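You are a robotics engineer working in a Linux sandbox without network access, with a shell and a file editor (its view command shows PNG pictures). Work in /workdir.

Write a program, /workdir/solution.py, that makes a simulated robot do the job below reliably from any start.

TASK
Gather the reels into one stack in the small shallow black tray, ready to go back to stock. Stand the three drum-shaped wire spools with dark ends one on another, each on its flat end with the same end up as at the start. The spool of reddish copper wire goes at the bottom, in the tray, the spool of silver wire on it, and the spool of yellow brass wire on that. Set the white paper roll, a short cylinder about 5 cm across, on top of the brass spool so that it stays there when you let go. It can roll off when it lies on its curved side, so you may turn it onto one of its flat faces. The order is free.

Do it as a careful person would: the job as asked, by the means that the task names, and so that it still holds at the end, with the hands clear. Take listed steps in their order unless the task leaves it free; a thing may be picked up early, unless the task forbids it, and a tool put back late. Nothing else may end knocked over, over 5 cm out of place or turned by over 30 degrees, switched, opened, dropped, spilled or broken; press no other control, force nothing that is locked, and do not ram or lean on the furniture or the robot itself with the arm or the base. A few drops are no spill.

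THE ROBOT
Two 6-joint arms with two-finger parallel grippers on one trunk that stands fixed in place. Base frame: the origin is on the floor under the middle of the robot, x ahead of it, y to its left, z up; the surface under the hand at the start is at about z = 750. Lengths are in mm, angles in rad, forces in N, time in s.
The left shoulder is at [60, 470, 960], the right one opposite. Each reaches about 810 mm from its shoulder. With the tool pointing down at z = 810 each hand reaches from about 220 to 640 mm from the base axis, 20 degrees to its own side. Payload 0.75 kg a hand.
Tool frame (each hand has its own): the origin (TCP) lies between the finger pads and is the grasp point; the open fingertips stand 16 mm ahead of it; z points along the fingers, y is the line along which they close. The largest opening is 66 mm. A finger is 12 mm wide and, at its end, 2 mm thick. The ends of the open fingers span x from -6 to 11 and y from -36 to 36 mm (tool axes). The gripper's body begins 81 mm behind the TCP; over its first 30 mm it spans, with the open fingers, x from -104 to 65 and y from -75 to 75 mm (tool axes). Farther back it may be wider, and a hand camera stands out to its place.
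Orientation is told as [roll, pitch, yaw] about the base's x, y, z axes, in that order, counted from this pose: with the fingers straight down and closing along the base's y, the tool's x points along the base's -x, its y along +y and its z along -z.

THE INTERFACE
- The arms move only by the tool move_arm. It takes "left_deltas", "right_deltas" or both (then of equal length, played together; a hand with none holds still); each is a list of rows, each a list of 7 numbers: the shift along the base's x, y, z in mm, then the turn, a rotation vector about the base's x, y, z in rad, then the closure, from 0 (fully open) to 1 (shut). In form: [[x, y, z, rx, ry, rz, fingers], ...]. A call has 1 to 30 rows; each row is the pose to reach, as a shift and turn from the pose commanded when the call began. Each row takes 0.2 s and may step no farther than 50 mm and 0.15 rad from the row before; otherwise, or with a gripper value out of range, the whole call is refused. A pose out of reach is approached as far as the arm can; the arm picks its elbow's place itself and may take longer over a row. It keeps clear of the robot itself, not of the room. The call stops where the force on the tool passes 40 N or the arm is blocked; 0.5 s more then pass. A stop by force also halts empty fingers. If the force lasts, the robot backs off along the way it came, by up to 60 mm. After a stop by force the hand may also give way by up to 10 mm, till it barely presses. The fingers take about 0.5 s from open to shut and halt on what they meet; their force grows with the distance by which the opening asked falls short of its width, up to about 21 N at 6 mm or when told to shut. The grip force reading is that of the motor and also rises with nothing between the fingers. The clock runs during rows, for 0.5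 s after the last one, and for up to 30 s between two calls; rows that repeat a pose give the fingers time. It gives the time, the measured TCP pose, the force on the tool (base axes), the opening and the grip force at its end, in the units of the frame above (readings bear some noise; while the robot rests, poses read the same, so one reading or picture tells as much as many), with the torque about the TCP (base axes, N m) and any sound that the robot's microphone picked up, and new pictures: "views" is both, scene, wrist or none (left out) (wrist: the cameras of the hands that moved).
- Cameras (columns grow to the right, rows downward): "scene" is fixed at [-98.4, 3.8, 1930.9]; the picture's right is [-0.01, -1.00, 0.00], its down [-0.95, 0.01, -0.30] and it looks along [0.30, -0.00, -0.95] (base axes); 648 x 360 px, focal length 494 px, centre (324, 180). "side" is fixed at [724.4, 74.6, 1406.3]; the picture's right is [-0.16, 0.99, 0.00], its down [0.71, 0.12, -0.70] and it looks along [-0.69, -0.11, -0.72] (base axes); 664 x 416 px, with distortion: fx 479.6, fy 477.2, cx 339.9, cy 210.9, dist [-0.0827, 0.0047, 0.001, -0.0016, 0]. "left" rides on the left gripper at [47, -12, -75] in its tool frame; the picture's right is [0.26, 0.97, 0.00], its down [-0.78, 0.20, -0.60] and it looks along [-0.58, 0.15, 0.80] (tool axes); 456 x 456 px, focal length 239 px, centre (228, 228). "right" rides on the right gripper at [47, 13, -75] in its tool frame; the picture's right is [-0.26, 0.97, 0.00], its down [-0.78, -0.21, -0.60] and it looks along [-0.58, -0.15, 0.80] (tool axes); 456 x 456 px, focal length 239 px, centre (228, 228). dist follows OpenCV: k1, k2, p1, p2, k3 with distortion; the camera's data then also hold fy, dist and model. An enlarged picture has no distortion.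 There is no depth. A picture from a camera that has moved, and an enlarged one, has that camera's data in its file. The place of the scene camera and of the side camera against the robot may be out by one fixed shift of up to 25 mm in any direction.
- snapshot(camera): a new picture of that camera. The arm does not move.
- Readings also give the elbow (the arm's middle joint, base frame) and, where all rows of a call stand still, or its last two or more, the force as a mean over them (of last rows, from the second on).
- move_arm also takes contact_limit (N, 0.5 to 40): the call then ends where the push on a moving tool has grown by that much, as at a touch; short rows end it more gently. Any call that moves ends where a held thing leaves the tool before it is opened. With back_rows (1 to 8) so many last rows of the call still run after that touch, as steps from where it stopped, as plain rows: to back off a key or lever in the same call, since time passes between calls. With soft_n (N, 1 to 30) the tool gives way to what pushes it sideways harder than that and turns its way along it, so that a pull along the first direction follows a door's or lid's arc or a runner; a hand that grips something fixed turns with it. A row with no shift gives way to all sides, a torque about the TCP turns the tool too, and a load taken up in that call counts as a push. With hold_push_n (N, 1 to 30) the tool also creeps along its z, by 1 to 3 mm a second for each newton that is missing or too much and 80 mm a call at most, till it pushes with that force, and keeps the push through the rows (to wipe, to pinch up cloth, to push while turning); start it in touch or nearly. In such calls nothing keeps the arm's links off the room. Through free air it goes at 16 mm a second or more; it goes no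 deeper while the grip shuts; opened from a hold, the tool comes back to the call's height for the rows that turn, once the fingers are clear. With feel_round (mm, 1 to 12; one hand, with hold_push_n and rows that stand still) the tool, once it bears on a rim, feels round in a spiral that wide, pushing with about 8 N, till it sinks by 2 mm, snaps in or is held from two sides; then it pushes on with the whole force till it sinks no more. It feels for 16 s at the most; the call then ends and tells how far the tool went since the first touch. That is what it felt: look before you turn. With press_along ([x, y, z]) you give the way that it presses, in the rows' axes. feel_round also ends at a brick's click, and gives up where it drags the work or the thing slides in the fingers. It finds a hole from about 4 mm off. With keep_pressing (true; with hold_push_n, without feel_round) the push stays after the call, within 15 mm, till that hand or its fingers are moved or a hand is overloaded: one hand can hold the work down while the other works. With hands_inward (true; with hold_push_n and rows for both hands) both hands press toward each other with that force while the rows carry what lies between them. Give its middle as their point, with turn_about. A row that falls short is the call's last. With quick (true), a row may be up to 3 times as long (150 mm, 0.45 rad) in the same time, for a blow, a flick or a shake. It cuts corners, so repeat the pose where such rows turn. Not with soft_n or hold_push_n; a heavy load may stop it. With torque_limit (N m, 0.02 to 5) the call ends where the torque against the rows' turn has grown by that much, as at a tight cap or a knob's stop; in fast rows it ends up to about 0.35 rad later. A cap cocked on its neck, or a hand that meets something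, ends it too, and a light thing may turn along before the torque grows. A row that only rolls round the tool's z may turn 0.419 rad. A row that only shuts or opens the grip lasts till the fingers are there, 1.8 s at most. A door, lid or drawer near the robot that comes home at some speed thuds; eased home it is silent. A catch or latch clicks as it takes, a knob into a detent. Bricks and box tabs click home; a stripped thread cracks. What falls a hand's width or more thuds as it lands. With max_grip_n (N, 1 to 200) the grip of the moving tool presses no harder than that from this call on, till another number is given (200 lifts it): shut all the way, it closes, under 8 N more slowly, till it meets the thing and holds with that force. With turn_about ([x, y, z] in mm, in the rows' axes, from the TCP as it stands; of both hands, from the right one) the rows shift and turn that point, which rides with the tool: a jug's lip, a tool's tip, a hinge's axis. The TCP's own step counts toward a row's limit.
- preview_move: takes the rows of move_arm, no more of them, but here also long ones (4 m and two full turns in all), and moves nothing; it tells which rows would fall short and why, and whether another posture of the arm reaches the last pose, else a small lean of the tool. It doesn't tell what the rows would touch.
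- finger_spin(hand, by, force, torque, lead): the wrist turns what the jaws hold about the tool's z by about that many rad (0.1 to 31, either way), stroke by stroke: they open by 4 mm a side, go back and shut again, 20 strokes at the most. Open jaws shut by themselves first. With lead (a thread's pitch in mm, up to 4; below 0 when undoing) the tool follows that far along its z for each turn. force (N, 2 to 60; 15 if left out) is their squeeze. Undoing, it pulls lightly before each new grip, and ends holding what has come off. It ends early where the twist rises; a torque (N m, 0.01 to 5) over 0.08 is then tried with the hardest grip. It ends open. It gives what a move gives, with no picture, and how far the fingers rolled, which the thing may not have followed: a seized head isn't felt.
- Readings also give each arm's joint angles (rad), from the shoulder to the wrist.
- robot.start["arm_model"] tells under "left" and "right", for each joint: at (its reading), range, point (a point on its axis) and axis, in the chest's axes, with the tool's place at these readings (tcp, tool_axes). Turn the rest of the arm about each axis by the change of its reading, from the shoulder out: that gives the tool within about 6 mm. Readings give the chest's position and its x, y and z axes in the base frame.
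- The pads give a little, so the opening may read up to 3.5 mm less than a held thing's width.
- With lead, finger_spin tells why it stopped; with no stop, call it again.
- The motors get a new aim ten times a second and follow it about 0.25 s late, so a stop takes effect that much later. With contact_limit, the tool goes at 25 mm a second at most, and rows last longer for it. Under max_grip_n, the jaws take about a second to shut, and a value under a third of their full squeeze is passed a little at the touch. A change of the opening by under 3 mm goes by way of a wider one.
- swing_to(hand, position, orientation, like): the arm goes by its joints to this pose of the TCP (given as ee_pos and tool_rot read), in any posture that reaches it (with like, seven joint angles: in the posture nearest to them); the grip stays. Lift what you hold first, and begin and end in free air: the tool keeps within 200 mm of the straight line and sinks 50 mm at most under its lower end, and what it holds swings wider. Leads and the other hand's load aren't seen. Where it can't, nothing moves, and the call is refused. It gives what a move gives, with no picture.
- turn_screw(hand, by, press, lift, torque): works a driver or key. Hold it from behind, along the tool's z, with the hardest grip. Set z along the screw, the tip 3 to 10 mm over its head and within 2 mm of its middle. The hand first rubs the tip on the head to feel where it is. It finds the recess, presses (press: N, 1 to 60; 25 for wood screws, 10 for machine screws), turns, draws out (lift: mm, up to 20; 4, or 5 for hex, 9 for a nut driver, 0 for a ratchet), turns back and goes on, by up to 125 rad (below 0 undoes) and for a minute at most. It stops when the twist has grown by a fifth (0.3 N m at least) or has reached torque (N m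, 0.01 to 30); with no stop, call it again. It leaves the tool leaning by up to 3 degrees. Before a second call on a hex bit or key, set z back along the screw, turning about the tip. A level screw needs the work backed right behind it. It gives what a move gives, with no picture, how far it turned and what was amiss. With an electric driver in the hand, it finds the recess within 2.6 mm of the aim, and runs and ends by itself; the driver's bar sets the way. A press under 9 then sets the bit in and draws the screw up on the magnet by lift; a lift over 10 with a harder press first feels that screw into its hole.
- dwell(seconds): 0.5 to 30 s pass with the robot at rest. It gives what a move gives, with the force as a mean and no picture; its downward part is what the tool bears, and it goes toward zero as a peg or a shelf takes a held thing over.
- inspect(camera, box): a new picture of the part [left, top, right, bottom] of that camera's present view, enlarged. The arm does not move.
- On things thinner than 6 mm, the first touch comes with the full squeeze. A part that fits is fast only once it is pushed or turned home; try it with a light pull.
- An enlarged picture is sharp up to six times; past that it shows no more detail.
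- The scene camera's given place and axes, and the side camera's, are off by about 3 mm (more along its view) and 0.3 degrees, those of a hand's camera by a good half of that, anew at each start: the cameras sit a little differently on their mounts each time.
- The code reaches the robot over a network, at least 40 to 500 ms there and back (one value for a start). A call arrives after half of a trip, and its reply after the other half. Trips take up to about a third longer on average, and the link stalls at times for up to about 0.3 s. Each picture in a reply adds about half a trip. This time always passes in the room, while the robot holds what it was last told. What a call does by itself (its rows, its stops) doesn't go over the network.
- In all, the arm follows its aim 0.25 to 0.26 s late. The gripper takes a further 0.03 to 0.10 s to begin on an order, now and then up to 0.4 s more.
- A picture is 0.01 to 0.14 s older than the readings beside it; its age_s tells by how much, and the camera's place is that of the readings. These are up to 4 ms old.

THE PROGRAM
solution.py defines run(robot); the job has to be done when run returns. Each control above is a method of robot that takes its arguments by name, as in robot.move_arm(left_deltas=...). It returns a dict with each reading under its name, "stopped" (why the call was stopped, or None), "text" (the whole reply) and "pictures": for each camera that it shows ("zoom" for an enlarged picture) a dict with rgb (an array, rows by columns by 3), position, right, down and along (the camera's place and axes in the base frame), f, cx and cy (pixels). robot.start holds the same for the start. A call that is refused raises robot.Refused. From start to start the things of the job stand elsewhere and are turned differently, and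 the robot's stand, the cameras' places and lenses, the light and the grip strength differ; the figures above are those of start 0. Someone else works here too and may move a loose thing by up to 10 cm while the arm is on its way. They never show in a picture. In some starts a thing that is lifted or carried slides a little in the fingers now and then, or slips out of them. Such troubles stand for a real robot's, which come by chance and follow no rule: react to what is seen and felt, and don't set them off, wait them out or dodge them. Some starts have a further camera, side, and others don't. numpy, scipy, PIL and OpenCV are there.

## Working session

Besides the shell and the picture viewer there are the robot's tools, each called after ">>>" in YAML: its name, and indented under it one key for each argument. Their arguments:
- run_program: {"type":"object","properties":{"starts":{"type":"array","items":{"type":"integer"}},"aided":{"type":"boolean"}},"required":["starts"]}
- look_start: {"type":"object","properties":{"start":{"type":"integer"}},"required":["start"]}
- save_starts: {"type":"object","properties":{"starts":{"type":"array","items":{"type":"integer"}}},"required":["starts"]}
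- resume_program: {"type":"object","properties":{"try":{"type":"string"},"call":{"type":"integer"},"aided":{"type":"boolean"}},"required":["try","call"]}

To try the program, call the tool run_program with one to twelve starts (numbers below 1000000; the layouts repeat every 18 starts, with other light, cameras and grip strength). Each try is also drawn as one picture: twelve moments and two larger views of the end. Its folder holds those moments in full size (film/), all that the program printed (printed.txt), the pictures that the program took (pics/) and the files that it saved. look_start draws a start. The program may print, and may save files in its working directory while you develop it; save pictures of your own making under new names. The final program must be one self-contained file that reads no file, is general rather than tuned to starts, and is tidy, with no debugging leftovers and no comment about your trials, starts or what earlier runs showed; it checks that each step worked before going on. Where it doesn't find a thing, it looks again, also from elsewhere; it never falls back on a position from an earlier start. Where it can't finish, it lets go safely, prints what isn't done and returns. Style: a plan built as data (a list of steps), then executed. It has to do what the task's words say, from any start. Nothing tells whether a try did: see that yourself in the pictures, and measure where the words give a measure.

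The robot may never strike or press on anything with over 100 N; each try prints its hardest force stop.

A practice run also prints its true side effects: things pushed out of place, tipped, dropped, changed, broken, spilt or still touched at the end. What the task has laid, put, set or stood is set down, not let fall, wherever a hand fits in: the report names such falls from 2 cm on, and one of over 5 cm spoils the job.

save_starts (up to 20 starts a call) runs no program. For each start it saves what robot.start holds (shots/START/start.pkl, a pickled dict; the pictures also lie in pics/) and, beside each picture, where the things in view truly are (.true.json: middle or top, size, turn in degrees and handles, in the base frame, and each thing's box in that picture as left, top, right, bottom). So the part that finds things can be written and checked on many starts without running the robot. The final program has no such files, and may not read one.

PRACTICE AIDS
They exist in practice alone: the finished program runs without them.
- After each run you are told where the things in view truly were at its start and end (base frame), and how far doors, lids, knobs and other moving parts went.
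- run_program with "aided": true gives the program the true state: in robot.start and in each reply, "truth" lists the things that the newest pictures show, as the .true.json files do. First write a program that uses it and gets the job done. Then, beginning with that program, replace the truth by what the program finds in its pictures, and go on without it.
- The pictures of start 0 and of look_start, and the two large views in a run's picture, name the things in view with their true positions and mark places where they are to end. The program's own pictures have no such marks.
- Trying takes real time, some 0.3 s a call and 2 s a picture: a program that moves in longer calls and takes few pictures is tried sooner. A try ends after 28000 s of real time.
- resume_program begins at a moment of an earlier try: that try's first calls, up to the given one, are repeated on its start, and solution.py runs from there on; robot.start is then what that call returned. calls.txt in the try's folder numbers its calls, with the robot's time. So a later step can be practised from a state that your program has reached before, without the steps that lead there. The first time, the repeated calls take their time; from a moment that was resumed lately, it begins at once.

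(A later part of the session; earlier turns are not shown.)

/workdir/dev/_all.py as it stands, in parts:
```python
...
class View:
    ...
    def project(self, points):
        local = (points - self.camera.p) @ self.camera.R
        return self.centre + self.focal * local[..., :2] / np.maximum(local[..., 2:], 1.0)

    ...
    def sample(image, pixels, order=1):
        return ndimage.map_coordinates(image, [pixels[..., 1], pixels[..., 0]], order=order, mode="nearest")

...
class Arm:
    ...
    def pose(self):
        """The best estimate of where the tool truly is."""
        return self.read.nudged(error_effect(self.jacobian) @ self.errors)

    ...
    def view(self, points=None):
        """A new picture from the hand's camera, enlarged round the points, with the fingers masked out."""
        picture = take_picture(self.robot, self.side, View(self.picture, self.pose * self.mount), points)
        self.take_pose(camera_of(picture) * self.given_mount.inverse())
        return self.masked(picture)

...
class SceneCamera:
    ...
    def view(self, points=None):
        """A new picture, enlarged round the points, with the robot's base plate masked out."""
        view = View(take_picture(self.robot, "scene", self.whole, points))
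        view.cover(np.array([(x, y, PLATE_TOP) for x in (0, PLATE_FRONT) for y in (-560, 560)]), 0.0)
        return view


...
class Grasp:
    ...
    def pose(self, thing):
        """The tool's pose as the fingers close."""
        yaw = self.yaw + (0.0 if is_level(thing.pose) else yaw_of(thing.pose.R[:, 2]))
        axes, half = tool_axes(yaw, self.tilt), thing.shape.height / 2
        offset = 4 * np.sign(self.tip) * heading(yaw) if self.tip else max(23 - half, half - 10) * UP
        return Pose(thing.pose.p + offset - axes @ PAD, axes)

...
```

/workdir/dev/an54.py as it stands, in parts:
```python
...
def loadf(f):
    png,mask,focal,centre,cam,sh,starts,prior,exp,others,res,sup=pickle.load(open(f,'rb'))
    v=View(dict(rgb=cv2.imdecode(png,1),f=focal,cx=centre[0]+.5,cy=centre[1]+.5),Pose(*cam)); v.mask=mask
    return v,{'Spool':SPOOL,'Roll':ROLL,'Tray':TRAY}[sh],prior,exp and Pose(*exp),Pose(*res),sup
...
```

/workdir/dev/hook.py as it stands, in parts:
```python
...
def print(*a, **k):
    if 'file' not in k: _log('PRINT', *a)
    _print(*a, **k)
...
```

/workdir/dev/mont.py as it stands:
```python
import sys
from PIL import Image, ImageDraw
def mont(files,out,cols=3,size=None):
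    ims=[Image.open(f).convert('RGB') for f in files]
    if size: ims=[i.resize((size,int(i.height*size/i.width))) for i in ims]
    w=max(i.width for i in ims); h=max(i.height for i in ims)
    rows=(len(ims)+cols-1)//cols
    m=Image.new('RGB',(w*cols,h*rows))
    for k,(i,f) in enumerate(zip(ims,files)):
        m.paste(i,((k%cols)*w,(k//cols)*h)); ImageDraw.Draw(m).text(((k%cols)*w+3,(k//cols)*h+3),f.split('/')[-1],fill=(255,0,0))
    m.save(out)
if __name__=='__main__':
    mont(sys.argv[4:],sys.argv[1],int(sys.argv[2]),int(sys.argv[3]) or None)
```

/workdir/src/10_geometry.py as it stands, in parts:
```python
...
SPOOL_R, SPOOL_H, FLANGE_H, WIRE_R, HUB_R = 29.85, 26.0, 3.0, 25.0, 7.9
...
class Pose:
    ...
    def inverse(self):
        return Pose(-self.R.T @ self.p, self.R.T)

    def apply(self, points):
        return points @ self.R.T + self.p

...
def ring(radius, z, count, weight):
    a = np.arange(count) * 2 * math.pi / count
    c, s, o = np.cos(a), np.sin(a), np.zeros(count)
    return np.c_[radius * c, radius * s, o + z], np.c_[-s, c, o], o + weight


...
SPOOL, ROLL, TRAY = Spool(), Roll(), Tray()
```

>>> run_program:
  starts: [41,42,43,44]
  aided: true

```text
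start 41: the program ran to its end; ended at 1028 s after 665 calls; force stops 0; side effects: none; picture: runs/012_start41/film.png
truly, at the start (base frame, mm): copper wire spool middle [337.0, -15.0, 763.0], turned -55.0 degrees; black tray top [454.0, -120.0, 754.0], turned 92.0 degrees; silver wire spool middle [313.0, -156.0, 763.0], turned 63.0 degrees; brass wire spool middle [372.0, 96.0, 763.0], turned 24.0 degrees; tag roll middle [455.0, -296.0, 775.0], turned -69.0 degrees; coin middle [522.0, -12.0, 751.0], turned -90.0 degrees; malachite wrapped pendant middle [520.0, 215.0, 754.0], turned -90.0 degrees; black tray middle [454.0, -120.0, 758.0], turned 92.0 degrees; coin middle [548.0, -35.0, 751.0], turned -20.0 degrees; coin middle [576.0, -8.0, 751.0], turned 50.0 degrees; rubber stamp middle [635.0, 5.0, 789.0], turned 0.0 degrees; box lid middle [595.0, 265.0, 797.0], turned -90.0 degrees; bench scale tare button middle [549.0, -195.0, 769.0], slid to -0.0 (shut 0.0, open 2.0); gift box middle [595.0, 265.0, 773.0], turned -90.0 degrees; rose quartz wrapped pendant middle [520.0, 330.0, 754.0], turned -90.0 degrees; cash box key middle [541.0, -409.0, 796.0], turned to 0.0 degrees (shut 0.0, open 90.0)
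truly, at the end (base frame, mm): copper wire spool middle [445.0, -136.0, 767.0], turned -94.0 degrees; black tray top [450.0, -120.0, 754.0], turned 92.0 degrees; silver wire spool middle [313.0, -156.0, 763.0], turned 63.0 degrees; brass wire spool middle [372.0, 96.0, 763.0], turned 24.0 degrees; tag roll middle [455.0, -296.0, 775.0], turned -69.0 degrees; cash box key middle [541.0, -409.0, 796.0], turned to 0.0 degrees (shut 0.0, open 90.0); garnet wrapped pendant middle [526.0, 359.0, 754.0], turned -90.0 degrees; rose quartz wrapped pendant middle [520.0, 330.0, 754.0], turned -90.0 degrees; turquoise wrapped pendant middle [522.0, 477.0, 754.0], turned -90.0 degrees; water jug middle [610.0, 415.0, 822.0], turned 110.0 degrees; lid of the cash box middle [612.0, -405.0, 828.0], turned to -0.0 degrees (shut 0.0, open 100.0); jewellery brush middle [540.0, 560.0, 767.0], turned -90.0 degrees; malachite wrapped pendant middle [520.0, 215.0, 754.0], turned -90.0 degrees; box lid middle [595.0, 265.0, 797.0], turned -90.0 degrees; cash box middle [608.0, -405.0, 777.0], turned -90.0 degrees; gift box middle [595.0, 265.0, 773.0], turned -90.0 degrees
truly, parts that move: bench scale tare button slides from 0 (shut) to 2 (open) mm: -0 at the start, -0 to -0 on the way, -0 at the end; cash box key turns from 0 (shut) to 90 (open) degrees: 0 at the start, 0 to 0 on the way, 0 at the end; lid of the cash box turns from 0 (shut) to 100 (open) degrees: -0 at the start, -0 to -0 on the way, -0 at the end; turntable switch turns from -12 (shut) to 12 (open) degrees: -12 at the start, -12 to -12 on the way, -12 at the end
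While trying to stand the copper spool on the tray: the copper spool left the fingers.
While trying to find the tray, the spools and the roll: can't find the copper spool.
While trying to find the tray, the spools and the roll: can't find the copper spool.
While trying to find the tray, the spools and the roll: can't find the copper spool.
While trying to find the tray, the spools and the roll: can't find the copper spool.
While trying to find the tray, the spools and the roll: can't find the copper spool.
While trying to find the tray, the spools and the roll: can't find the copper spool.
While trying to find the tray, the spools and the roll: can't find the copper spool.
While trying to find the tray, the spools and the roll: can't find the copper spool.
While trying to find the tray, the spools and the roll: can't find the copper spool.
Not done: find the tray, the spools and the roll; see that the stack stands; stand the copper spool on the tray; stand the silver spool on the copper spool; stand the brass spool on the silver spool; stand the roll on the brass spool.

start 42: the program ran to its end; ended at 1181 s after 630 calls; force stops 0; side effects: none; picture: runs/012_start42/film.png
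truly, at the start (base frame, mm): copper wire spool middle [306.0, 214.0, 763.0], turned 35.0 degrees; black tray top [425.0, 24.0, 754.0], turned 152.0 degrees; silver wire spool middle [285.0, -37.0, 763.0], turned -174.0 degrees; brass wire spool middle [406.0, 237.0, 763.0], turned 163.0 degrees; tag roll middle [473.0, -113.0, 775.0], turned -107.0 degrees; black tray middle [425.0, 24.0, 758.0], turned 152.0 degrees; box lid middle [595.0, 365.0, 797.0], turned -90.0 degrees; malachite wrapped pendant middle [520.0, 315.0, 754.0], turned -90.0 degrees; rose quartz wrapped pendant middle [520.0, 430.0, 754.0], turned -90.0 degrees; garnet wrapped pendant middle [526.0, 459.0, 754.0], turned -90.0 degrees; gift box middle [595.0, 365.0, 773.0], turned -90.0 degrees; water jug middle [610.0, 515.0, 822.0], turned 110.0 degrees; bench scale tare button middle [549.0, -95.0, 769.0], slid to -0.0 (shut 0.0, open 2.0); coin middle [522.0, 88.0, 751.0], turned -90.0 degrees; coin middle [548.0, 65.0, 751.0], turned -20.0 degrees; turquoise wrapped pendant middle [522.0, 577.0, 754.0], turned -90.0 degrees
truly, at the end (base frame, mm): copper wire spool middle [422.0, 27.0, 767.0], turned 32.0 degrees; black tray top [425.0, 24.0, 754.0], turned 152.0 degrees; silver wire spool middle [285.0, -37.0, 763.0], turned -174.0 degrees; brass wire spool middle [406.0, 237.0, 763.0], turned 163.0 degrees; tag roll middle [473.0, -113.0, 775.0], turned -107.0 degrees; cash box key middle [541.0, -309.0, 796.0], turned to 0.0 degrees (shut 0.0, open 90.0); rose quartz wrapped pendant middle [520.0, 430.0, 754.0], turned -90.0 degrees; garnet wrapped pendant middle [526.0, 459.0, 754.0], turned -90.0 degrees; malachite wrapped pendant middle [520.0, 315.0, 754.0], turned -90.0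 degrees; box lid middle [595.0, 365.0, 797.0], turned -90.0 degrees; lid of the cash box middle [612.0, -305.0, 828.0], turned to -0.0 degrees (shut 0.0, open 100.0); turquoise wrapped pendant middle [522.0, 577.0, 754.0], turned -90.0 degrees; water jug middle [610.0, 515.0, 822.0], turned 110.0 degrees; gift box middle [595.0, 365.0, 773.0], turned -90.0 degrees; cash box middle [608.0, -305.0, 777.0], turned -90.0 degrees; jewellery brush middle [540.0, 660.0, 767.0], turned -90.0 degrees
truly, parts that move: bench scale tare button slides from 0 (shut) to 2 (open) mm: -0 at the start, -0 to -0 on the way, -0 at the end; cash box key turns from 0 (shut) to 90 (open) degrees: 0 at the start, 0 to 0 on the way, 0 at the end; lid of the cash box turns from 0 (shut) to 100 (open) degrees: -0 at the start, -0 to -0 on the way, -0 at the end; turntable switch turns from -12 (shut) to 12 (open) degrees: -12 at the start, -12 to -12 on the way, -12 at the end
While trying to stand the copper spool on the tray: the copper spool is not where it was.
While trying to stand the copper spool on the tray: the copper spool left the fingers.
While trying to find the tray, the spools and the roll: can't find the copper spool.
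While trying to find the tray, the spools and the roll: can't find the copper spool.
While trying to find the tray, the spools and the roll: can't find the copper spool.
While trying to find the tray, the spools and the roll: can't find the copper spool.
While trying to find the tray, the spools and the roll: can't find the copper spool.
While trying to find the tray, the spools and the roll: can't find the copper spool.
While trying to find the tray, the spools and the roll: can't find the copper spool.
While trying to find the tray, the spools and the roll: can't find the copper spool.
Not done: find the tray, the spools and the roll; see that the stack stands; stand the copper spool on the tray; stand the silver spool on the copper spool; stand the brass spool on the silver spool; stand the roll on the brass spool.

start 43: the program ran to its end; ended at 1291 s after 668 calls; force stops 0; side effects: none; picture: runs/012_start43/film.png
truly, at the start (base frame, mm): copper wire spool middle [248.0, 127.0, 763.0], turned -31.0 degrees; black tray top [376.0, 86.0, 754.0], turned 115.0 degrees; silver wire spool middle [227.0, -81.0, 763.0], turned 53.0 degrees; brass wire spool middle [357.0, 235.0, 763.0], turned -158.0 degrees; tag roll middle [424.0, -48.0, 775.0], turned -122.0 degrees; malachite wrapped pendant middle [470.0, 315.0, 754.0], turned -90.0 degrees; box lid middle [545.0, 365.0, 797.0], turned -90.0 degrees; black tray middle [376.0, 86.0, 758.0], turned 115.0 degrees; gift box middle [545.0, 365.0, 773.0], turned -90.0 degrees; rose quartz wrapped pendant middle [470.0, 430.0, 754.0], turned -90.0 degrees; coin middle [472.0, 88.0, 751.0], turned -90.0 degrees; bench scale tare button middle [499.0, -95.0, 769.0], slid to -0.0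 (shut 0.0, open 2.0); garnet wrapped pendant middle [476.0, 459.0, 754.0], turned -90.0 degrees; coin middle [526.0, 92.0, 751.0], turned 50.0 degrees; coin middle [498.0, 65.0, 751.0], turned -20.0 degrees; order card middle [605.0, 215.0, 751.0], turned -90.0 degrees
truly, at the end (base frame, mm): copper wire spool middle [374.0, 84.0, 767.0], turned -158.0 degrees; black tray top [376.0, 86.0, 754.0], turned 115.0 degrees; silver wire spool middle [227.0, -81.0, 763.0], turned 53.0 degrees; brass wire spool middle [357.0, 235.0, 763.0], turned -158.0 degrees; tag roll middle [424.0, -48.0, 775.0], turned -122.0 degrees; cash box key middle [491.0, -309.0, 796.0], turned to 0.0 degrees (shut 0.0, open 90.0); rose quartz wrapped pendant middle [470.0, 430.0, 754.0], turned -90.0 degrees; garnet wrapped pendant middle [476.0, 459.0, 754.0], turned -90.0 degrees; malachite wrapped pendant middle [470.0, 315.0, 754.0], turned -90.0 degrees; box lid middle [545.0, 365.0, 797.0], turned -90.0 degrees; lid of the cash box middle [562.0, -305.0, 828.0], turned to -0.0 degrees (shut 0.0, open 100.0); water jug middle [560.0, 515.0, 822.0], turned 110.0 degrees; gift box middle [545.0, 365.0, 773.0], turned -90.0 degrees; turquoise wrapped pendant middle [472.0, 577.0, 754.0], turned -90.0 degrees; cash box middle [558.0, -305.0, 777.0], turned -90.0 degrees; jewellery brush middle [490.0, 660.0, 767.0], turned -90.0 degrees
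truly, parts that move: bench scale tare button slides from 0 (shut) to 2 (open) mm: -0 at the start, -0 to -0 on the way, -0 at the end; lid of the cash box turns from 0 (shut) to 100 (open) degrees: -0 at the start, -0 to -0 on the way, -0 at the end; cash box key turns from 0 (shut) to 90 (open) degrees: 0 at the start, 0 to 0 on the way, 0 at the end; turntable switch turns from -12 (shut) to 12 (open) degrees: -12 at the start, -12 to -12 on the way, -12 at the end
While trying to stand the copper spool on the tray: the copper spool left the fingers.
While trying to find the tray, the spools and the roll: can't find the copper spool.
While trying to find the tray, the spools and the roll: can't find the copper spool.
While trying to find the tray, the spools and the roll: can't find the copper spool.
While trying to find the tray, the spools and the roll: can't find the copper spool.
While trying to find the tray, the spools and the roll: can't find the copper spool.
While trying to find the tray, the spools and the roll: can't find the copper spool.
While trying to find the tray, the spools and the roll: can't find the copper spool.
While trying to find the tray, the spools and the roll: can't find the copper spool.
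While trying to find the tray, the spools and the roll: can't find the copper spool.
Not done: find the tray, the spools and the roll; see that the stack stands; stand the copper spool on the tray; stand the silver spool on the copper spool; stand the brass spool on the silver spool; stand the roll on the brass spool.

start 44: the program ran to its end; ended at 1017 s after 682 calls; force stops 0; side effects: wire spool tipped; picture: runs/012_start44/film.png
truly, at the start (base frame, mm): copper wire spool middle [252.0, 92.0, 763.0], turned -125.0 degrees; black tray top [378.0, -16.0, 754.0], turned -107.0 degrees; silver wire spool middle [241.0, -140.0, 763.0], turned 63.0 degrees; brass wire spool middle [340.0, 110.0, 763.0], turned -90.0 degrees; tag roll middle [386.0, -252.0, 775.0], turned -173.0 degrees; malachite wrapped pendant middle [470.0, 215.0, 754.0], turned -90.0 degrees; box lid middle [545.0, 265.0, 797.0], turned -90.0 degrees; black tray middle [378.0, -16.0, 758.0], turned -107.0 degrees; coin middle [472.0, -12.0, 751.0], turned -90.0 degrees; gift box middle [545.0, 265.0, 773.0], turned -90.0 degrees; coin middle [526.0, -8.0, 751.0], turned 50.0 degrees; rose quartz wrapped pendant middle [470.0, 330.0, 754.0], turned -90.0 degrees; coin middle [498.0, -35.0, 751.0], turned -20.0 degrees; rubber stamp middle [585.0, 5.0, 789.0], turned 0.0 degrees; order card middle [605.0, 115.0, 751.0], turned -90.0 degrees; bench scale tare button middle [499.0, -195.0, 769.0], slid to -0.0 (shut 0.0, open 2.0)
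truly, at the end (base frame, mm): copper wire spool middle [373.0, -14.0, 767.0], turned 14.0 degrees; black tray top [379.0, -16.0, 754.0], turned -107.0 degrees; silver wire spool middle [241.0, -140.0, 763.0], turned 63.0 degrees; brass wire spool middle [340.0, 110.0, 763.0], turned -90.0 degrees; tag roll middle [386.0, -252.0, 775.0], turned -173.0 degrees; cash box key middle [491.0, -409.0, 796.0], turned to 0.0 degrees (shut 0.0, open 90.0); garnet wrapped pendant middle [476.0, 359.0, 754.0], turned -90.0 degrees; rose quartz wrapped pendant middle [470.0, 330.0, 754.0], turned -90.0 degrees; turquoise wrapped pendant middle [472.0, 477.0, 754.0], turned -90.0 degrees; lid of the cash box middle [562.0, -405.0, 828.0], turned to -0.0 degrees (shut 0.0, open 100.0); water jug middle [560.0, 415.0, 822.0], turned 110.0 degrees; jewellery brush middle [490.0, 560.0, 767.0], turned -90.0 degrees; box lid middle [545.0, 265.0, 797.0], turned -90.0 degrees; malachite wrapped pendant middle [470.0, 215.0, 754.0], turned -90.0 degrees; cash box middle [558.0, -405.0, 777.0], turned -90.0 degrees; gift box middle [545.0, 265.0, 773.0], turned -90.0 degrees
truly, parts that move: bench scale tare button slides from 0 (shut) to 2 (open) mm: -0 at the start, -0 to -0 on the way, -0 at the end; cash box key turns from 0 (shut) to 90 (open) degrees: 0 at the start, 0 to 0 on the way, 0 at the end; lid of the cash box turns from 0 (shut) to 100 (open) degrees: -0 at the start, -0 to -0 on the way, -0 at the end; turntable switch turns from -12 (shut) to 12 (open) degrees: -12 at the start, -12 to -12 on the way, -12 at the end
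While trying to stand the copper spool on the tray: the copper spool left the fingers.
While trying to find the tray, the spools and the roll: can't find the copper spool.
While trying to find the tray, the spools and the roll: can't find the copper spool.
While trying to find the tray, the spools and the roll: can't find the copper spool.
While trying to find the tray, the spools and the roll: can't find the copper spool.
While trying to find the tray, the spools and the roll: can't find the copper spool.
While trying to find the tray, the spools and the roll: can't find the copper spool.
While trying to find the tray, the spools and the roll: can't find the copper spool.
While trying to find the tray, the spools and the roll: can't find the copper spool.
While trying to find the tray, the spools and the roll: can't find the copper spool.
Not done: find the tray, the spools and the roll; see that the stack stands; stand the copper spool on the tray; stand the silver spool on the copper spool; stand the brass spool on the silver spool; stand the roll on the brass spool.
```

```bash
cd /workdir; for s in 41 42 43 44; do awk '/FORCED/{f=1} f' runs/012_start$s/out.txt | grep -v 'measure_grip \[\|creep\|set_fing\|free_h\|lose_l' | sed 's/  */ /g; s/ wire spool//' | cut -c1-110 | head -9; echo; done; for s in 41 42 43 44; do n=$(awk '/FORCED/{f=1} f' runs/012_start$s/out.txt | grep -o 'v[0-9][0-9][0-9] fit_rest' | head -2 | cut -c1-4); for v in $n; do echo runs/012_start$s/$v.jpg; done; done > /tmp/l; python3 dev/mont.py view/a.png 4 320 $(cat /tmp/l)
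```

```text
 52 FORCED DROP outlook copper spool [456 -121 813]
 55 TRUTH copper [445.0, -136.0, 767.0] -94.0 0
 55 TRUTH black tray [450.0, -120.0, 758.0] 92.0 0
 57 PRINT While trying to stand the copper spool on the tray: the copper spool left the fingers.
 69 travel r to [463 -251 980] off [0.4 0.8 -2.8] 0.1deg gap 65.7
 69 v016 fit_resting Spool sup 0.52 seen 1.00 d [0.8 -3.7 7.4] [-0.3 -0.0 -0.0] sd [10.0 10.0 6.0]
 69 v017 fit_resting Spool sup 0.27 seen 0.97 d [0.0 -1.0 2.5] [2.3 0.5 11.0] sd [10.0 10.0 6.0]
 77 v018 fit_resting Spool sup 0.51 seen 0.58 d [-1.8 3.0 -2.8] [-0.0 -2.0 -0.1] sd [10.0 10.0 6.0]
 77 v019 fit_resting Spool sup 0.43 seen 0.58 d [-0.7 1.5 1.1] [-0.0 -0.2 -2.0] sd [10.0 10.0 6.0]

 108 FORCED DROP over copper spool [425 25 791]
 110 TRUTH copper [422.0, 27.0, 767.0] 32.0 0
 112 PRINT While trying to stand the copper spool on the tray: the copper spool left the fingers.
 125 travel l to [317 97 980] off [1.9 -1.3 -0.1] 0.4deg gap 65.6
 125 v021 fit_resting Spool sup 0.53 seen 1.00 d [0.1 0.5 -0.3] [0.4 0.1 0.0] sd [10.0 10.0 6.0]
 125 v022 fit_resting Spool sup 0.54 seen 1.00 d [0.5 0.2 -0.2] [0.4 0.0 0.1] sd [10.0 10.0 6.0]
 125 v023 fit_resting Spool sup 0.54 seen 0.99 d [0.8 -0.0 -0.6] [0.3 -0.0 0.1] sd [10.0 10.0 6.0]
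 125 v024 fit_resting Spool sup 0.25 seen 1.00 d [-3.4 2.2 3.4] [-0.9 -0.4 -2.5] sd [10.0 10.0 6.0]
 138 v025 fit_resting Spool sup 0.35 seen 0.43 d [-1.7 -0.0 -0.0] [-0.5 -0.0 -10.6] sd [10.0 10.0 6.0]

 68 FORCED DROP over copper spool [368 85 790]
 70 TRUTH copper [374.0, 84.0, 767.0] -158.0 0
 72 PRINT While trying to stand the copper spool on the tray: the copper spool left the fingers.
 84 travel l to [287 186 980] off [0.2 -1.8 2.3] 0.5deg gap 65.9
 84 v016 fit_resting Spool sup 0.50 seen 1.00 d [0.1 -0.6 0.6] [0.0 -0.3 0.0] sd [10.0 10.0 6.0]
 84 v017 fit_resting Spool sup 0.50 seen 1.00 d [0.2 -0.8 0.5] [-0.0 -0.4 -0.0] sd [10.0 10.0 6.0]
 84 v018 fit_resting Spool sup 0.26 seen 1.00 d [0.2 -0.2 -0.4] [-1.3 2.3 6.9] sd [10.0 10.0 6.0]
 94 v019 fit_resting Spool sup 0.58 seen 1.00 d [-0.7 0.4 0.9] [0.2 -0.2 0.2] sd [10.0 10.0 6.0]
 94 v020 fit_resting Spool sup 0.66 seen 0.45 d [2.2 14.0 -3.5] [-0.0 -6.3 -0.0] sd [10.0 10.0 6.0]

 60 FORCED DROP outlook copper spool [355 -15 819]
 62 TRUTH copper [373.0, -14.0, 767.0] 14.0 180
 64 PRINT While trying to stand the copper spool on the tray: the copper spool left the fingers.
 77 travel r to [397 -138 980] off [0.2 1.0 -2.3] 0.2deg gap 66.0
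 77 v016 fit_resting Spool sup 0.50 seen 1.00 d [-0.2 -0.7 -0.7] [0.2 0.4 0.2] sd [10.0 10.0 6.0]
 86 v017 fit_resting Spool sup 0.45 seen 0.74 d [-4.8 0.1 -4.9] [1.5 -0.0 -0.9] sd [10.0 10.0 6.0]
 86 v018 fit_resting Spool sup 0.52 seen 0.99 d [0.2 -0.5 -0.4] [0.3 0.4 -0.0] sd [10.0 10.0 6.0]
 86 v019 fit_resting Spool sup 0.31 seen 0.94 d [-0.3 0.0 0.3] [0.2 -0.9 -5.8] sd [10.0 10.0 6.0]
 86 v020 fit_resting Spool sup 0.31 seen 0.95 d [1.0 0.8 -0.3] [-0.1 -0.7 -6.9] sd [10.0 10.0 6.0]
```

View /workdir/view/a.png

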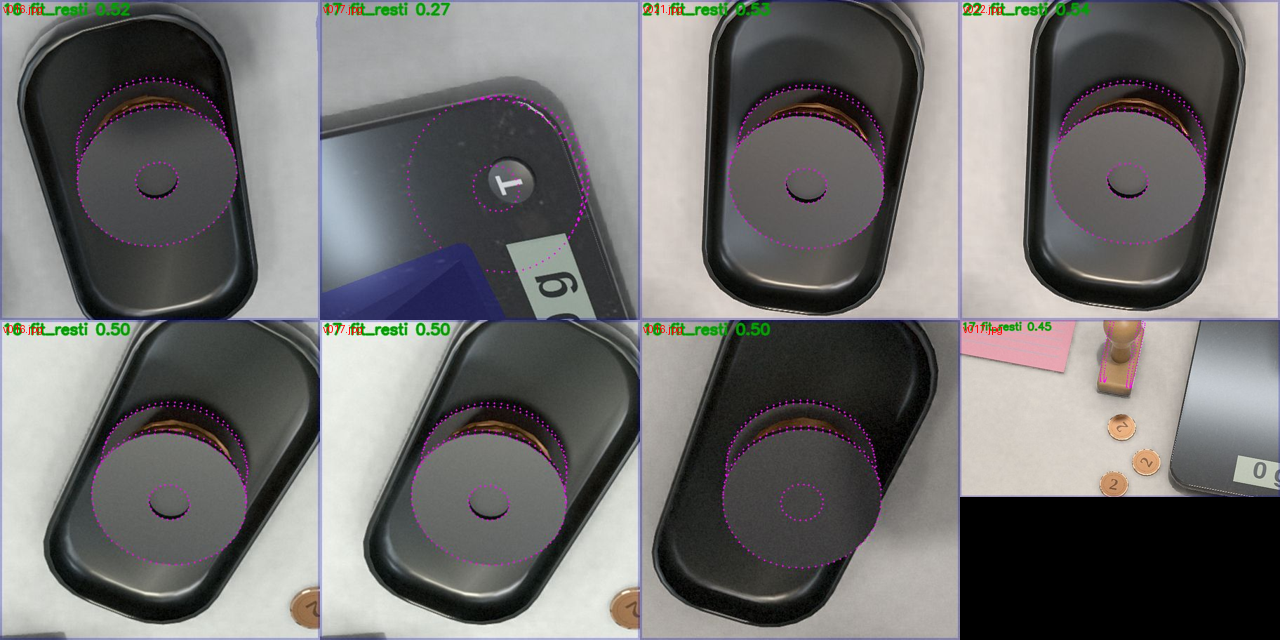

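```bash
cd /workdir; cat > dev/an57.py <<'E'
exec(open('/workdir/dev/an54.py').read().split("def occ")[0])
def hub(view,pose):
    eye=pose.inverse().apply(view.camera.p)
    z=SPOOL.top*np.sign(eye[2])
    greys=np.array([view.sample(view.grey,view.project(pose.apply(ring(r,z,36,0)[0]))) for r in np.linspace(HUB_R-2,HUB_R+2,9)])
    face=np.median(greys[-1])
    return abs(eye[2]-z)/np.linalg.norm(eye),np.percentile(np.ptp(greys,axis=0),75)/(face+10),face
for grp in (['010_*','011_*','012_start4[123]'],['012_start44']):
  R=[]
  for d in sorted(sum((glob.glob('/workdir/runs/'+a) for a in grp),[])):
    drop=False
    for l in open(d+'/out.txt'):
        drop|='FORCED' in l
        m=re.match(r'\s*(\d+)\s+v(\d+) (fit_resting|measure) +Spool +sup (\S+) seen (\S+)',l)
        if not m or float(m[4])<.46 or float(m[5])<.9 or (len(grp)==1 and not drop): continue
        v,sh,prior,exp,res,sup=loadf(f'{d}/f{m[2]}.pkl')
        if np.linalg.norm(res.p-v.camera.p)>420 or abs(res.R[2,2])<.9 or res.p[0]>510: continue
        R.append(hub(v,res)+(int(d[-2:]),int(m[2]),sup))
  R=np.array(R); np.set_printoptions(precision=2); print(len(R),np.percentile(R[:,1],[0,1,5,50,95,100])); print(R[np.argsort(R[:,1]*(1 if len(grp)>1 else -1))[:6]])
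E
python3 dev/an57.py
```

```text
416 [0.39 0.49 0.64 0.76 0.87 1.39]
[[ 0.86  0.39 57.01 35.   13.    0.84]
 [ 0.9   0.43 35.24 32.   23.    0.72]
 [ 0.82  0.45 70.03 38.   13.    0.76]
 [ 0.85  0.48 73.75 27.   38.    0.78]
 [ 0.87  0.48 55.67 27.   13.    0.82]
 [ 0.78  0.51 68.82 29.   12.    0.78]]
48 [0.03 0.03 0.03 0.06 0.13 0.78]
[[  0.65   0.78  44.98  44.   228.     0.79]
 [  0.73   0.13  23.08  44.   288.     0.46]
 [  0.73   0.13  19.77  44.   180.     0.46]
 [  0.73   0.13  21.11  44.    72.     0.46]
 [  0.73   0.12  24.55  44.   216.     0.49]
 [  0.73   0.12  23.31  44.   255.     0.47]]
```

```bash
cd /workdir; ls; wc -l src/*.py; cat dev/mk.sh; cat src/10_geometry.py
```

```text
__pycache__
dev
pics
runs
shots
solution.py
src
src_v3
start0
view
  234 src/10_geometry.py
  264 src/20_vision.py
  260 src/30_arm.py
  119 src/40_bench.py
  225 src/50_plan.py
  448 src/60_job.py
 1550 total
#!/bin/bash
# mk.sh [extra files]: solution.py from the sources
cd /workdir; cat src/[0-9]*.py "$@" > solution.py; python3 -m py_compile solution.py && wc -l solution.py
import itertools
import math
from dataclasses import dataclass, replace

import cv2
import numpy as np
from scipy import ndimage
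from scipy.spatial.transform import Rotation

# Lengths are in mm, angles in rad, forces in N.
TABLE_Z = 750.0
SPOOL_R, SPOOL_H, FLANGE_H, WIRE_R, HUB_R = 29.85, 26.0, 3.0, 25.0, 7.9
ROLL_R, ROLL_L = 25.0, 40.0
TRAY_L, TRAY_W, TRAY_H, TRAY_FLOOR = 150.0, 80.0, 16.0, 4.0
TRAY_CORNER, TRAY_RIM, TRAY_FILLET = 30.0, 1.2, 8.0
UP = np.array([0.0, 0.0, 1.0])


# ---------------------------------------------------------------- geometry

def unit(v):
    return v / np.linalg.norm(v, axis=-1, keepdims=True)


def turn(vector):
    return Rotation.from_rotvec(vector).as_matrix()


def turn_vector(matrix):
    return Rotation.from_matrix(matrix).as_rotvec()


def turn_onto(a, b):
    """The smallest turn that takes the direction a to the direction b."""
    axis = np.cross(a, b)
    size = np.linalg.norm(axis)
    return turn(axis * math.atan2(size, a @ b) / size) if size > 1e-9 else np.eye(3)


def angle_between(a, b):
    return math.atan2(np.linalg.norm(np.cross(a, b)), a @ b)


def wrap(angle, period=2 * math.pi):
    return (angle + period / 2) % period - period / 2


def ramp(value, good, bad):
    """A cost that is 0 up to good and 1 at bad."""
    return max(0.0, (value - good) / (bad - good)) ** 2


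def heading(yaw):
    return np.array([math.cos(yaw), math.sin(yaw), 0.0])


def yaw_of(v):
    return math.atan2(v[1], v[0])


class Pose:
    """A frame: its origin p and its axes, the columns of R."""

    def __init__(self, p=(0, 0, 0), R=np.eye(3)):
        self.p, self.R = np.array(p, float), np.array(R, float)

    def __mul__(self, other):
        return Pose(self.p + self.R @ other.p, self.R @ other.R)

    def inverse(self):
        return Pose(-self.R.T @ self.p, self.R.T)

    def apply(self, points):
        return points @ self.R.T + self.p

    def shifted(self, shift):
        return Pose(self.p + shift, self.R)

    def nudged(self, step):
        """Shifted by step[:3] and turned about its own origin by step[3:]."""
        return Pose(self.p + step[:3], turn(step[3:]) @ self.R)

    def step_to(self, other):
        return np.r_[other.p - self.p, turn_vector(other.R @ self.R.T)]


FINGERS_DOWN = np.diag([-1.0, 1.0, -1.0])


def tool_axes(yaw, tilt):
    """Tool axes with a level closing line; the fingers lean from straight down toward yaw by tilt."""
    return turn(UP * yaw) @ turn([0.0, -tilt, 0.0]) @ FINGERS_DOWN


# ------------------------------------------------------------------ shapes
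# A shape gives, for an eye in its own frame, points on its visible edges, their tangents and their weights.

def ring(radius, z, count, weight):
    a = np.arange(count) * 2 * math.pi / count
    c, s, o = np.cos(a), np.sin(a), np.zeros(count)
    return np.c_[radius * c, radius * s, o + z], np.c_[-s, c, o], o + weight


def joined(parts):
    return tuple(np.concatenate(column) for column in zip(*parts))


def behind_cylinder(points, eye, radius, bottom, top):
    """Which points a cylinder round the z axis hides from the eye."""
    ray = eye - points
    a = (ray[:, :2] ** 2).sum(1) + 1e-9
    b = (ray[:, :2] * points[:, :2]).sum(1)
    root = np.sqrt(np.maximum(b * b - a * ((points[:, :2] ** 2).sum(1) - (radius - 0.1) ** 2), 0))
    rise = np.where(np.abs(ray[:, 2]) < 1e-6, 1e-6, ray[:, 2])
    t0, t1 = (bottom + 0.1 - points[:, 2]) / rise, (top - 0.1 - points[:, 2]) / rise
    enter = np.maximum.reduce([(-b - root) / a, np.minimum(t0, t1), np.zeros(len(a))])
    leave = np.minimum.reduce([(-b + root) / a, np.maximum(t0, t1), np.ones(len(a))])
    return leave > enter


class Shape:
    cylinders = ()
    seat = 0.0          # how high over its origin another thing stands on it
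    darker = 0.0        # how surely its full-weight edges are darker inside than outside, on the bench
    pale = False

    def hides(self, points, eye):
        hidden = np.zeros(len(points), bool)
        for cylinder in self.cylinders:
            hidden |= behind_cylinder(points, eye, *cylinder)
        return hidden

    def edges(self, eye):
        points, tangents, weights = self.all_edges(eye)
        seen = ~self.hides(points, eye)
        return points[seen], tangents[seen], weights[seen]

    def hull(self, spare=0.0):
        return np.vstack([ring(self.radius + spare, side * (self.height / 2 + spare), 24, 0)[0] for side in (-1, 1)])

    def rests(self, point):
        """The ways in which it can rest on a level surface at the point."""
        lying = [Pose(point + self.radius * UP, turn(yaw * UP) @ turn([0, math.pi / 2, 0]))
                 for yaw in np.arange(12) * math.pi / 12]
        return [[Pose(point + self.height / 2 * UP)], lying]

    def leans(self, point):
        """The ways in which it can lean on a low edge there."""
        return [Pose(point + (self.radius * math.sin(lean) + self.height / 2 * math.cos(lean)) * UP,
                     turn(lean * heading(yaw))) for lean in (0.25, 0.5) for yaw in np.arange(8) * math.pi / 4]

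    def footprint(self, pose):
        """Upright posts that cover it, as rows of x, y, radius and top."""
        axis = pose.R[:, 2]
        lean = np.linalg.norm(axis[:2])
        radius = math.hypot(self.radius, lean * self.height / 4)
        top = pose.p[2] + lean * self.radius + abs(axis[2]) * self.height / 2
        return [(*(pose.p + side * axis * self.height / 4)[:2], radius, top) for side in (-1, 1)]


class Spool(Shape):
    """Its origin is in its middle and z points through the top end."""
    radius, height, darker = SPOOL_R, SPOOL_H, 0.3
    top = seat = SPOOL_H / 2
    cylinders = ((SPOOL_R, top - FLANGE_H, top), (WIRE_R, -top, top), (SPOOL_R, -top, FLANGE_H - top))

    def all_edges(self, eye):
        parts = [ring(HUB_R, self.top, 24, 0.5)]
        for z, face in ((self.top, 1), (self.top - FLANGE_H, -1), (FLANGE_H - self.top, 1), (-self.top, -1)):
            points, tangents, weights = ring(SPOOL_R, z, 72, 1.0)
            crease = (face * (eye[2] - z) > 0) & (((eye - points) * points)[:, :2].sum(1) > 0)
            parts.append((points, tangents, np.where(crease, 0.4, weights)))
        return joined(parts)


class Roll(Shape):
    """Its origin is in its middle and z is its axis."""
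    radius, height, pale = ROLL_R, ROLL_L, True
    cylinders = ((ROLL_R, -ROLL_L / 2, ROLL_L / 2),)

    def all_edges(self, eye):
        parts = [ring(ROLL_R, side * ROLL_L / 2, 80, 1.0) for side in (-1, 1)]
        z = np.linspace(-0.46, 0.46, 22) * ROLL_L
        spread = math.acos(min(1.0, ROLL_R / max(np.linalg.norm(eye[:2]), 1e-6)))
        for side in (-1, 1):
            line = ROLL_R * heading(yaw_of(eye) + side * spread) + np.outer(z, UP)
            parts.append((line, np.tile(UP, (len(z), 1)), np.ones(len(z))))
        return joined(parts)


class Tray(Shape):
    """Its origin is in the middle of its underside and x runs along it."""
    radius, height, seat, darker = TRAY_L / 2, TRAY_H, TRAY_FLOOR, 0.9

    def __init__(self):
        corner = np.array([TRAY_L / 2 - TRAY_CORNER, TRAY_W / 2 - TRAY_CORNER, 0.0])
        core, outward = [], []
        for k, signs in enumerate([(1, 1, 0), (-1, 1, 0), (-1, -1, 0), (1, -1, 0)]):
            here, following = corner * signs, corner * (-signs[1], signs[0], 0)
            for a in np.linspace(0, math.pi / 2, 12):
                core.append(here)
                outward.append(heading(k * math.pi / 2 + a))
            for t in np.linspace(0, 1, int(np.linalg.norm(following - here) / 4))[1:-1]:
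                core.append(here + t * (following - here))
                outward.append(outward[-1])
        self.outward = np.array(outward)
        self.outline = np.array(core) + TRAY_CORNER * self.outward

    def all_edges(self, eye):
        ray = eye - self.outline - TRAY_H / 2 * UP
        out = (ray * self.outward).sum(1)
        grazed = unit(ray[:, 2:] * self.outward - out[:, None] * UP)
        rim = self.outline - TRAY_RIM * self.outward + (TRAY_H - TRAY_RIM) * UP
        fillet = self.outline + TRAY_FILLET * (UP - self.outward + grazed)
        tangents, near, wall = np.cross(UP, self.outward), out > 0, out > 0.3 * ray[:, 2]
        outline = np.where(near[:, None], fillet, rim + TRAY_RIM * grazed)
        return joined([(outline, tangents, np.where(wall, 0.4, 1.0)),
                       ((rim - TRAY_RIM * grazed)[wall], tangents[wall], np.full(wall.sum(), 0.3))])

    def hull(self, spare=0.0):
        outline = (self.outline + spare * self.outward)[::3]
        return np.vstack([outline - spare * UP, outline + (TRAY_H + spare) * UP])

    def rests(self, point):
        return [[Pose(point, turn(yaw * UP)) for yaw in np.arange(24) * math.pi / 24]]

    def leans(self, point):
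        return []

    def footprint(self, pose):
        return [(x, y, 2.0, z + TRAY_H) for x, y, z in pose.apply((self.outline - self.outward)[::2])]


SPOOL, ROLL, TRAY = Spool(), Roll(), Tray()
```

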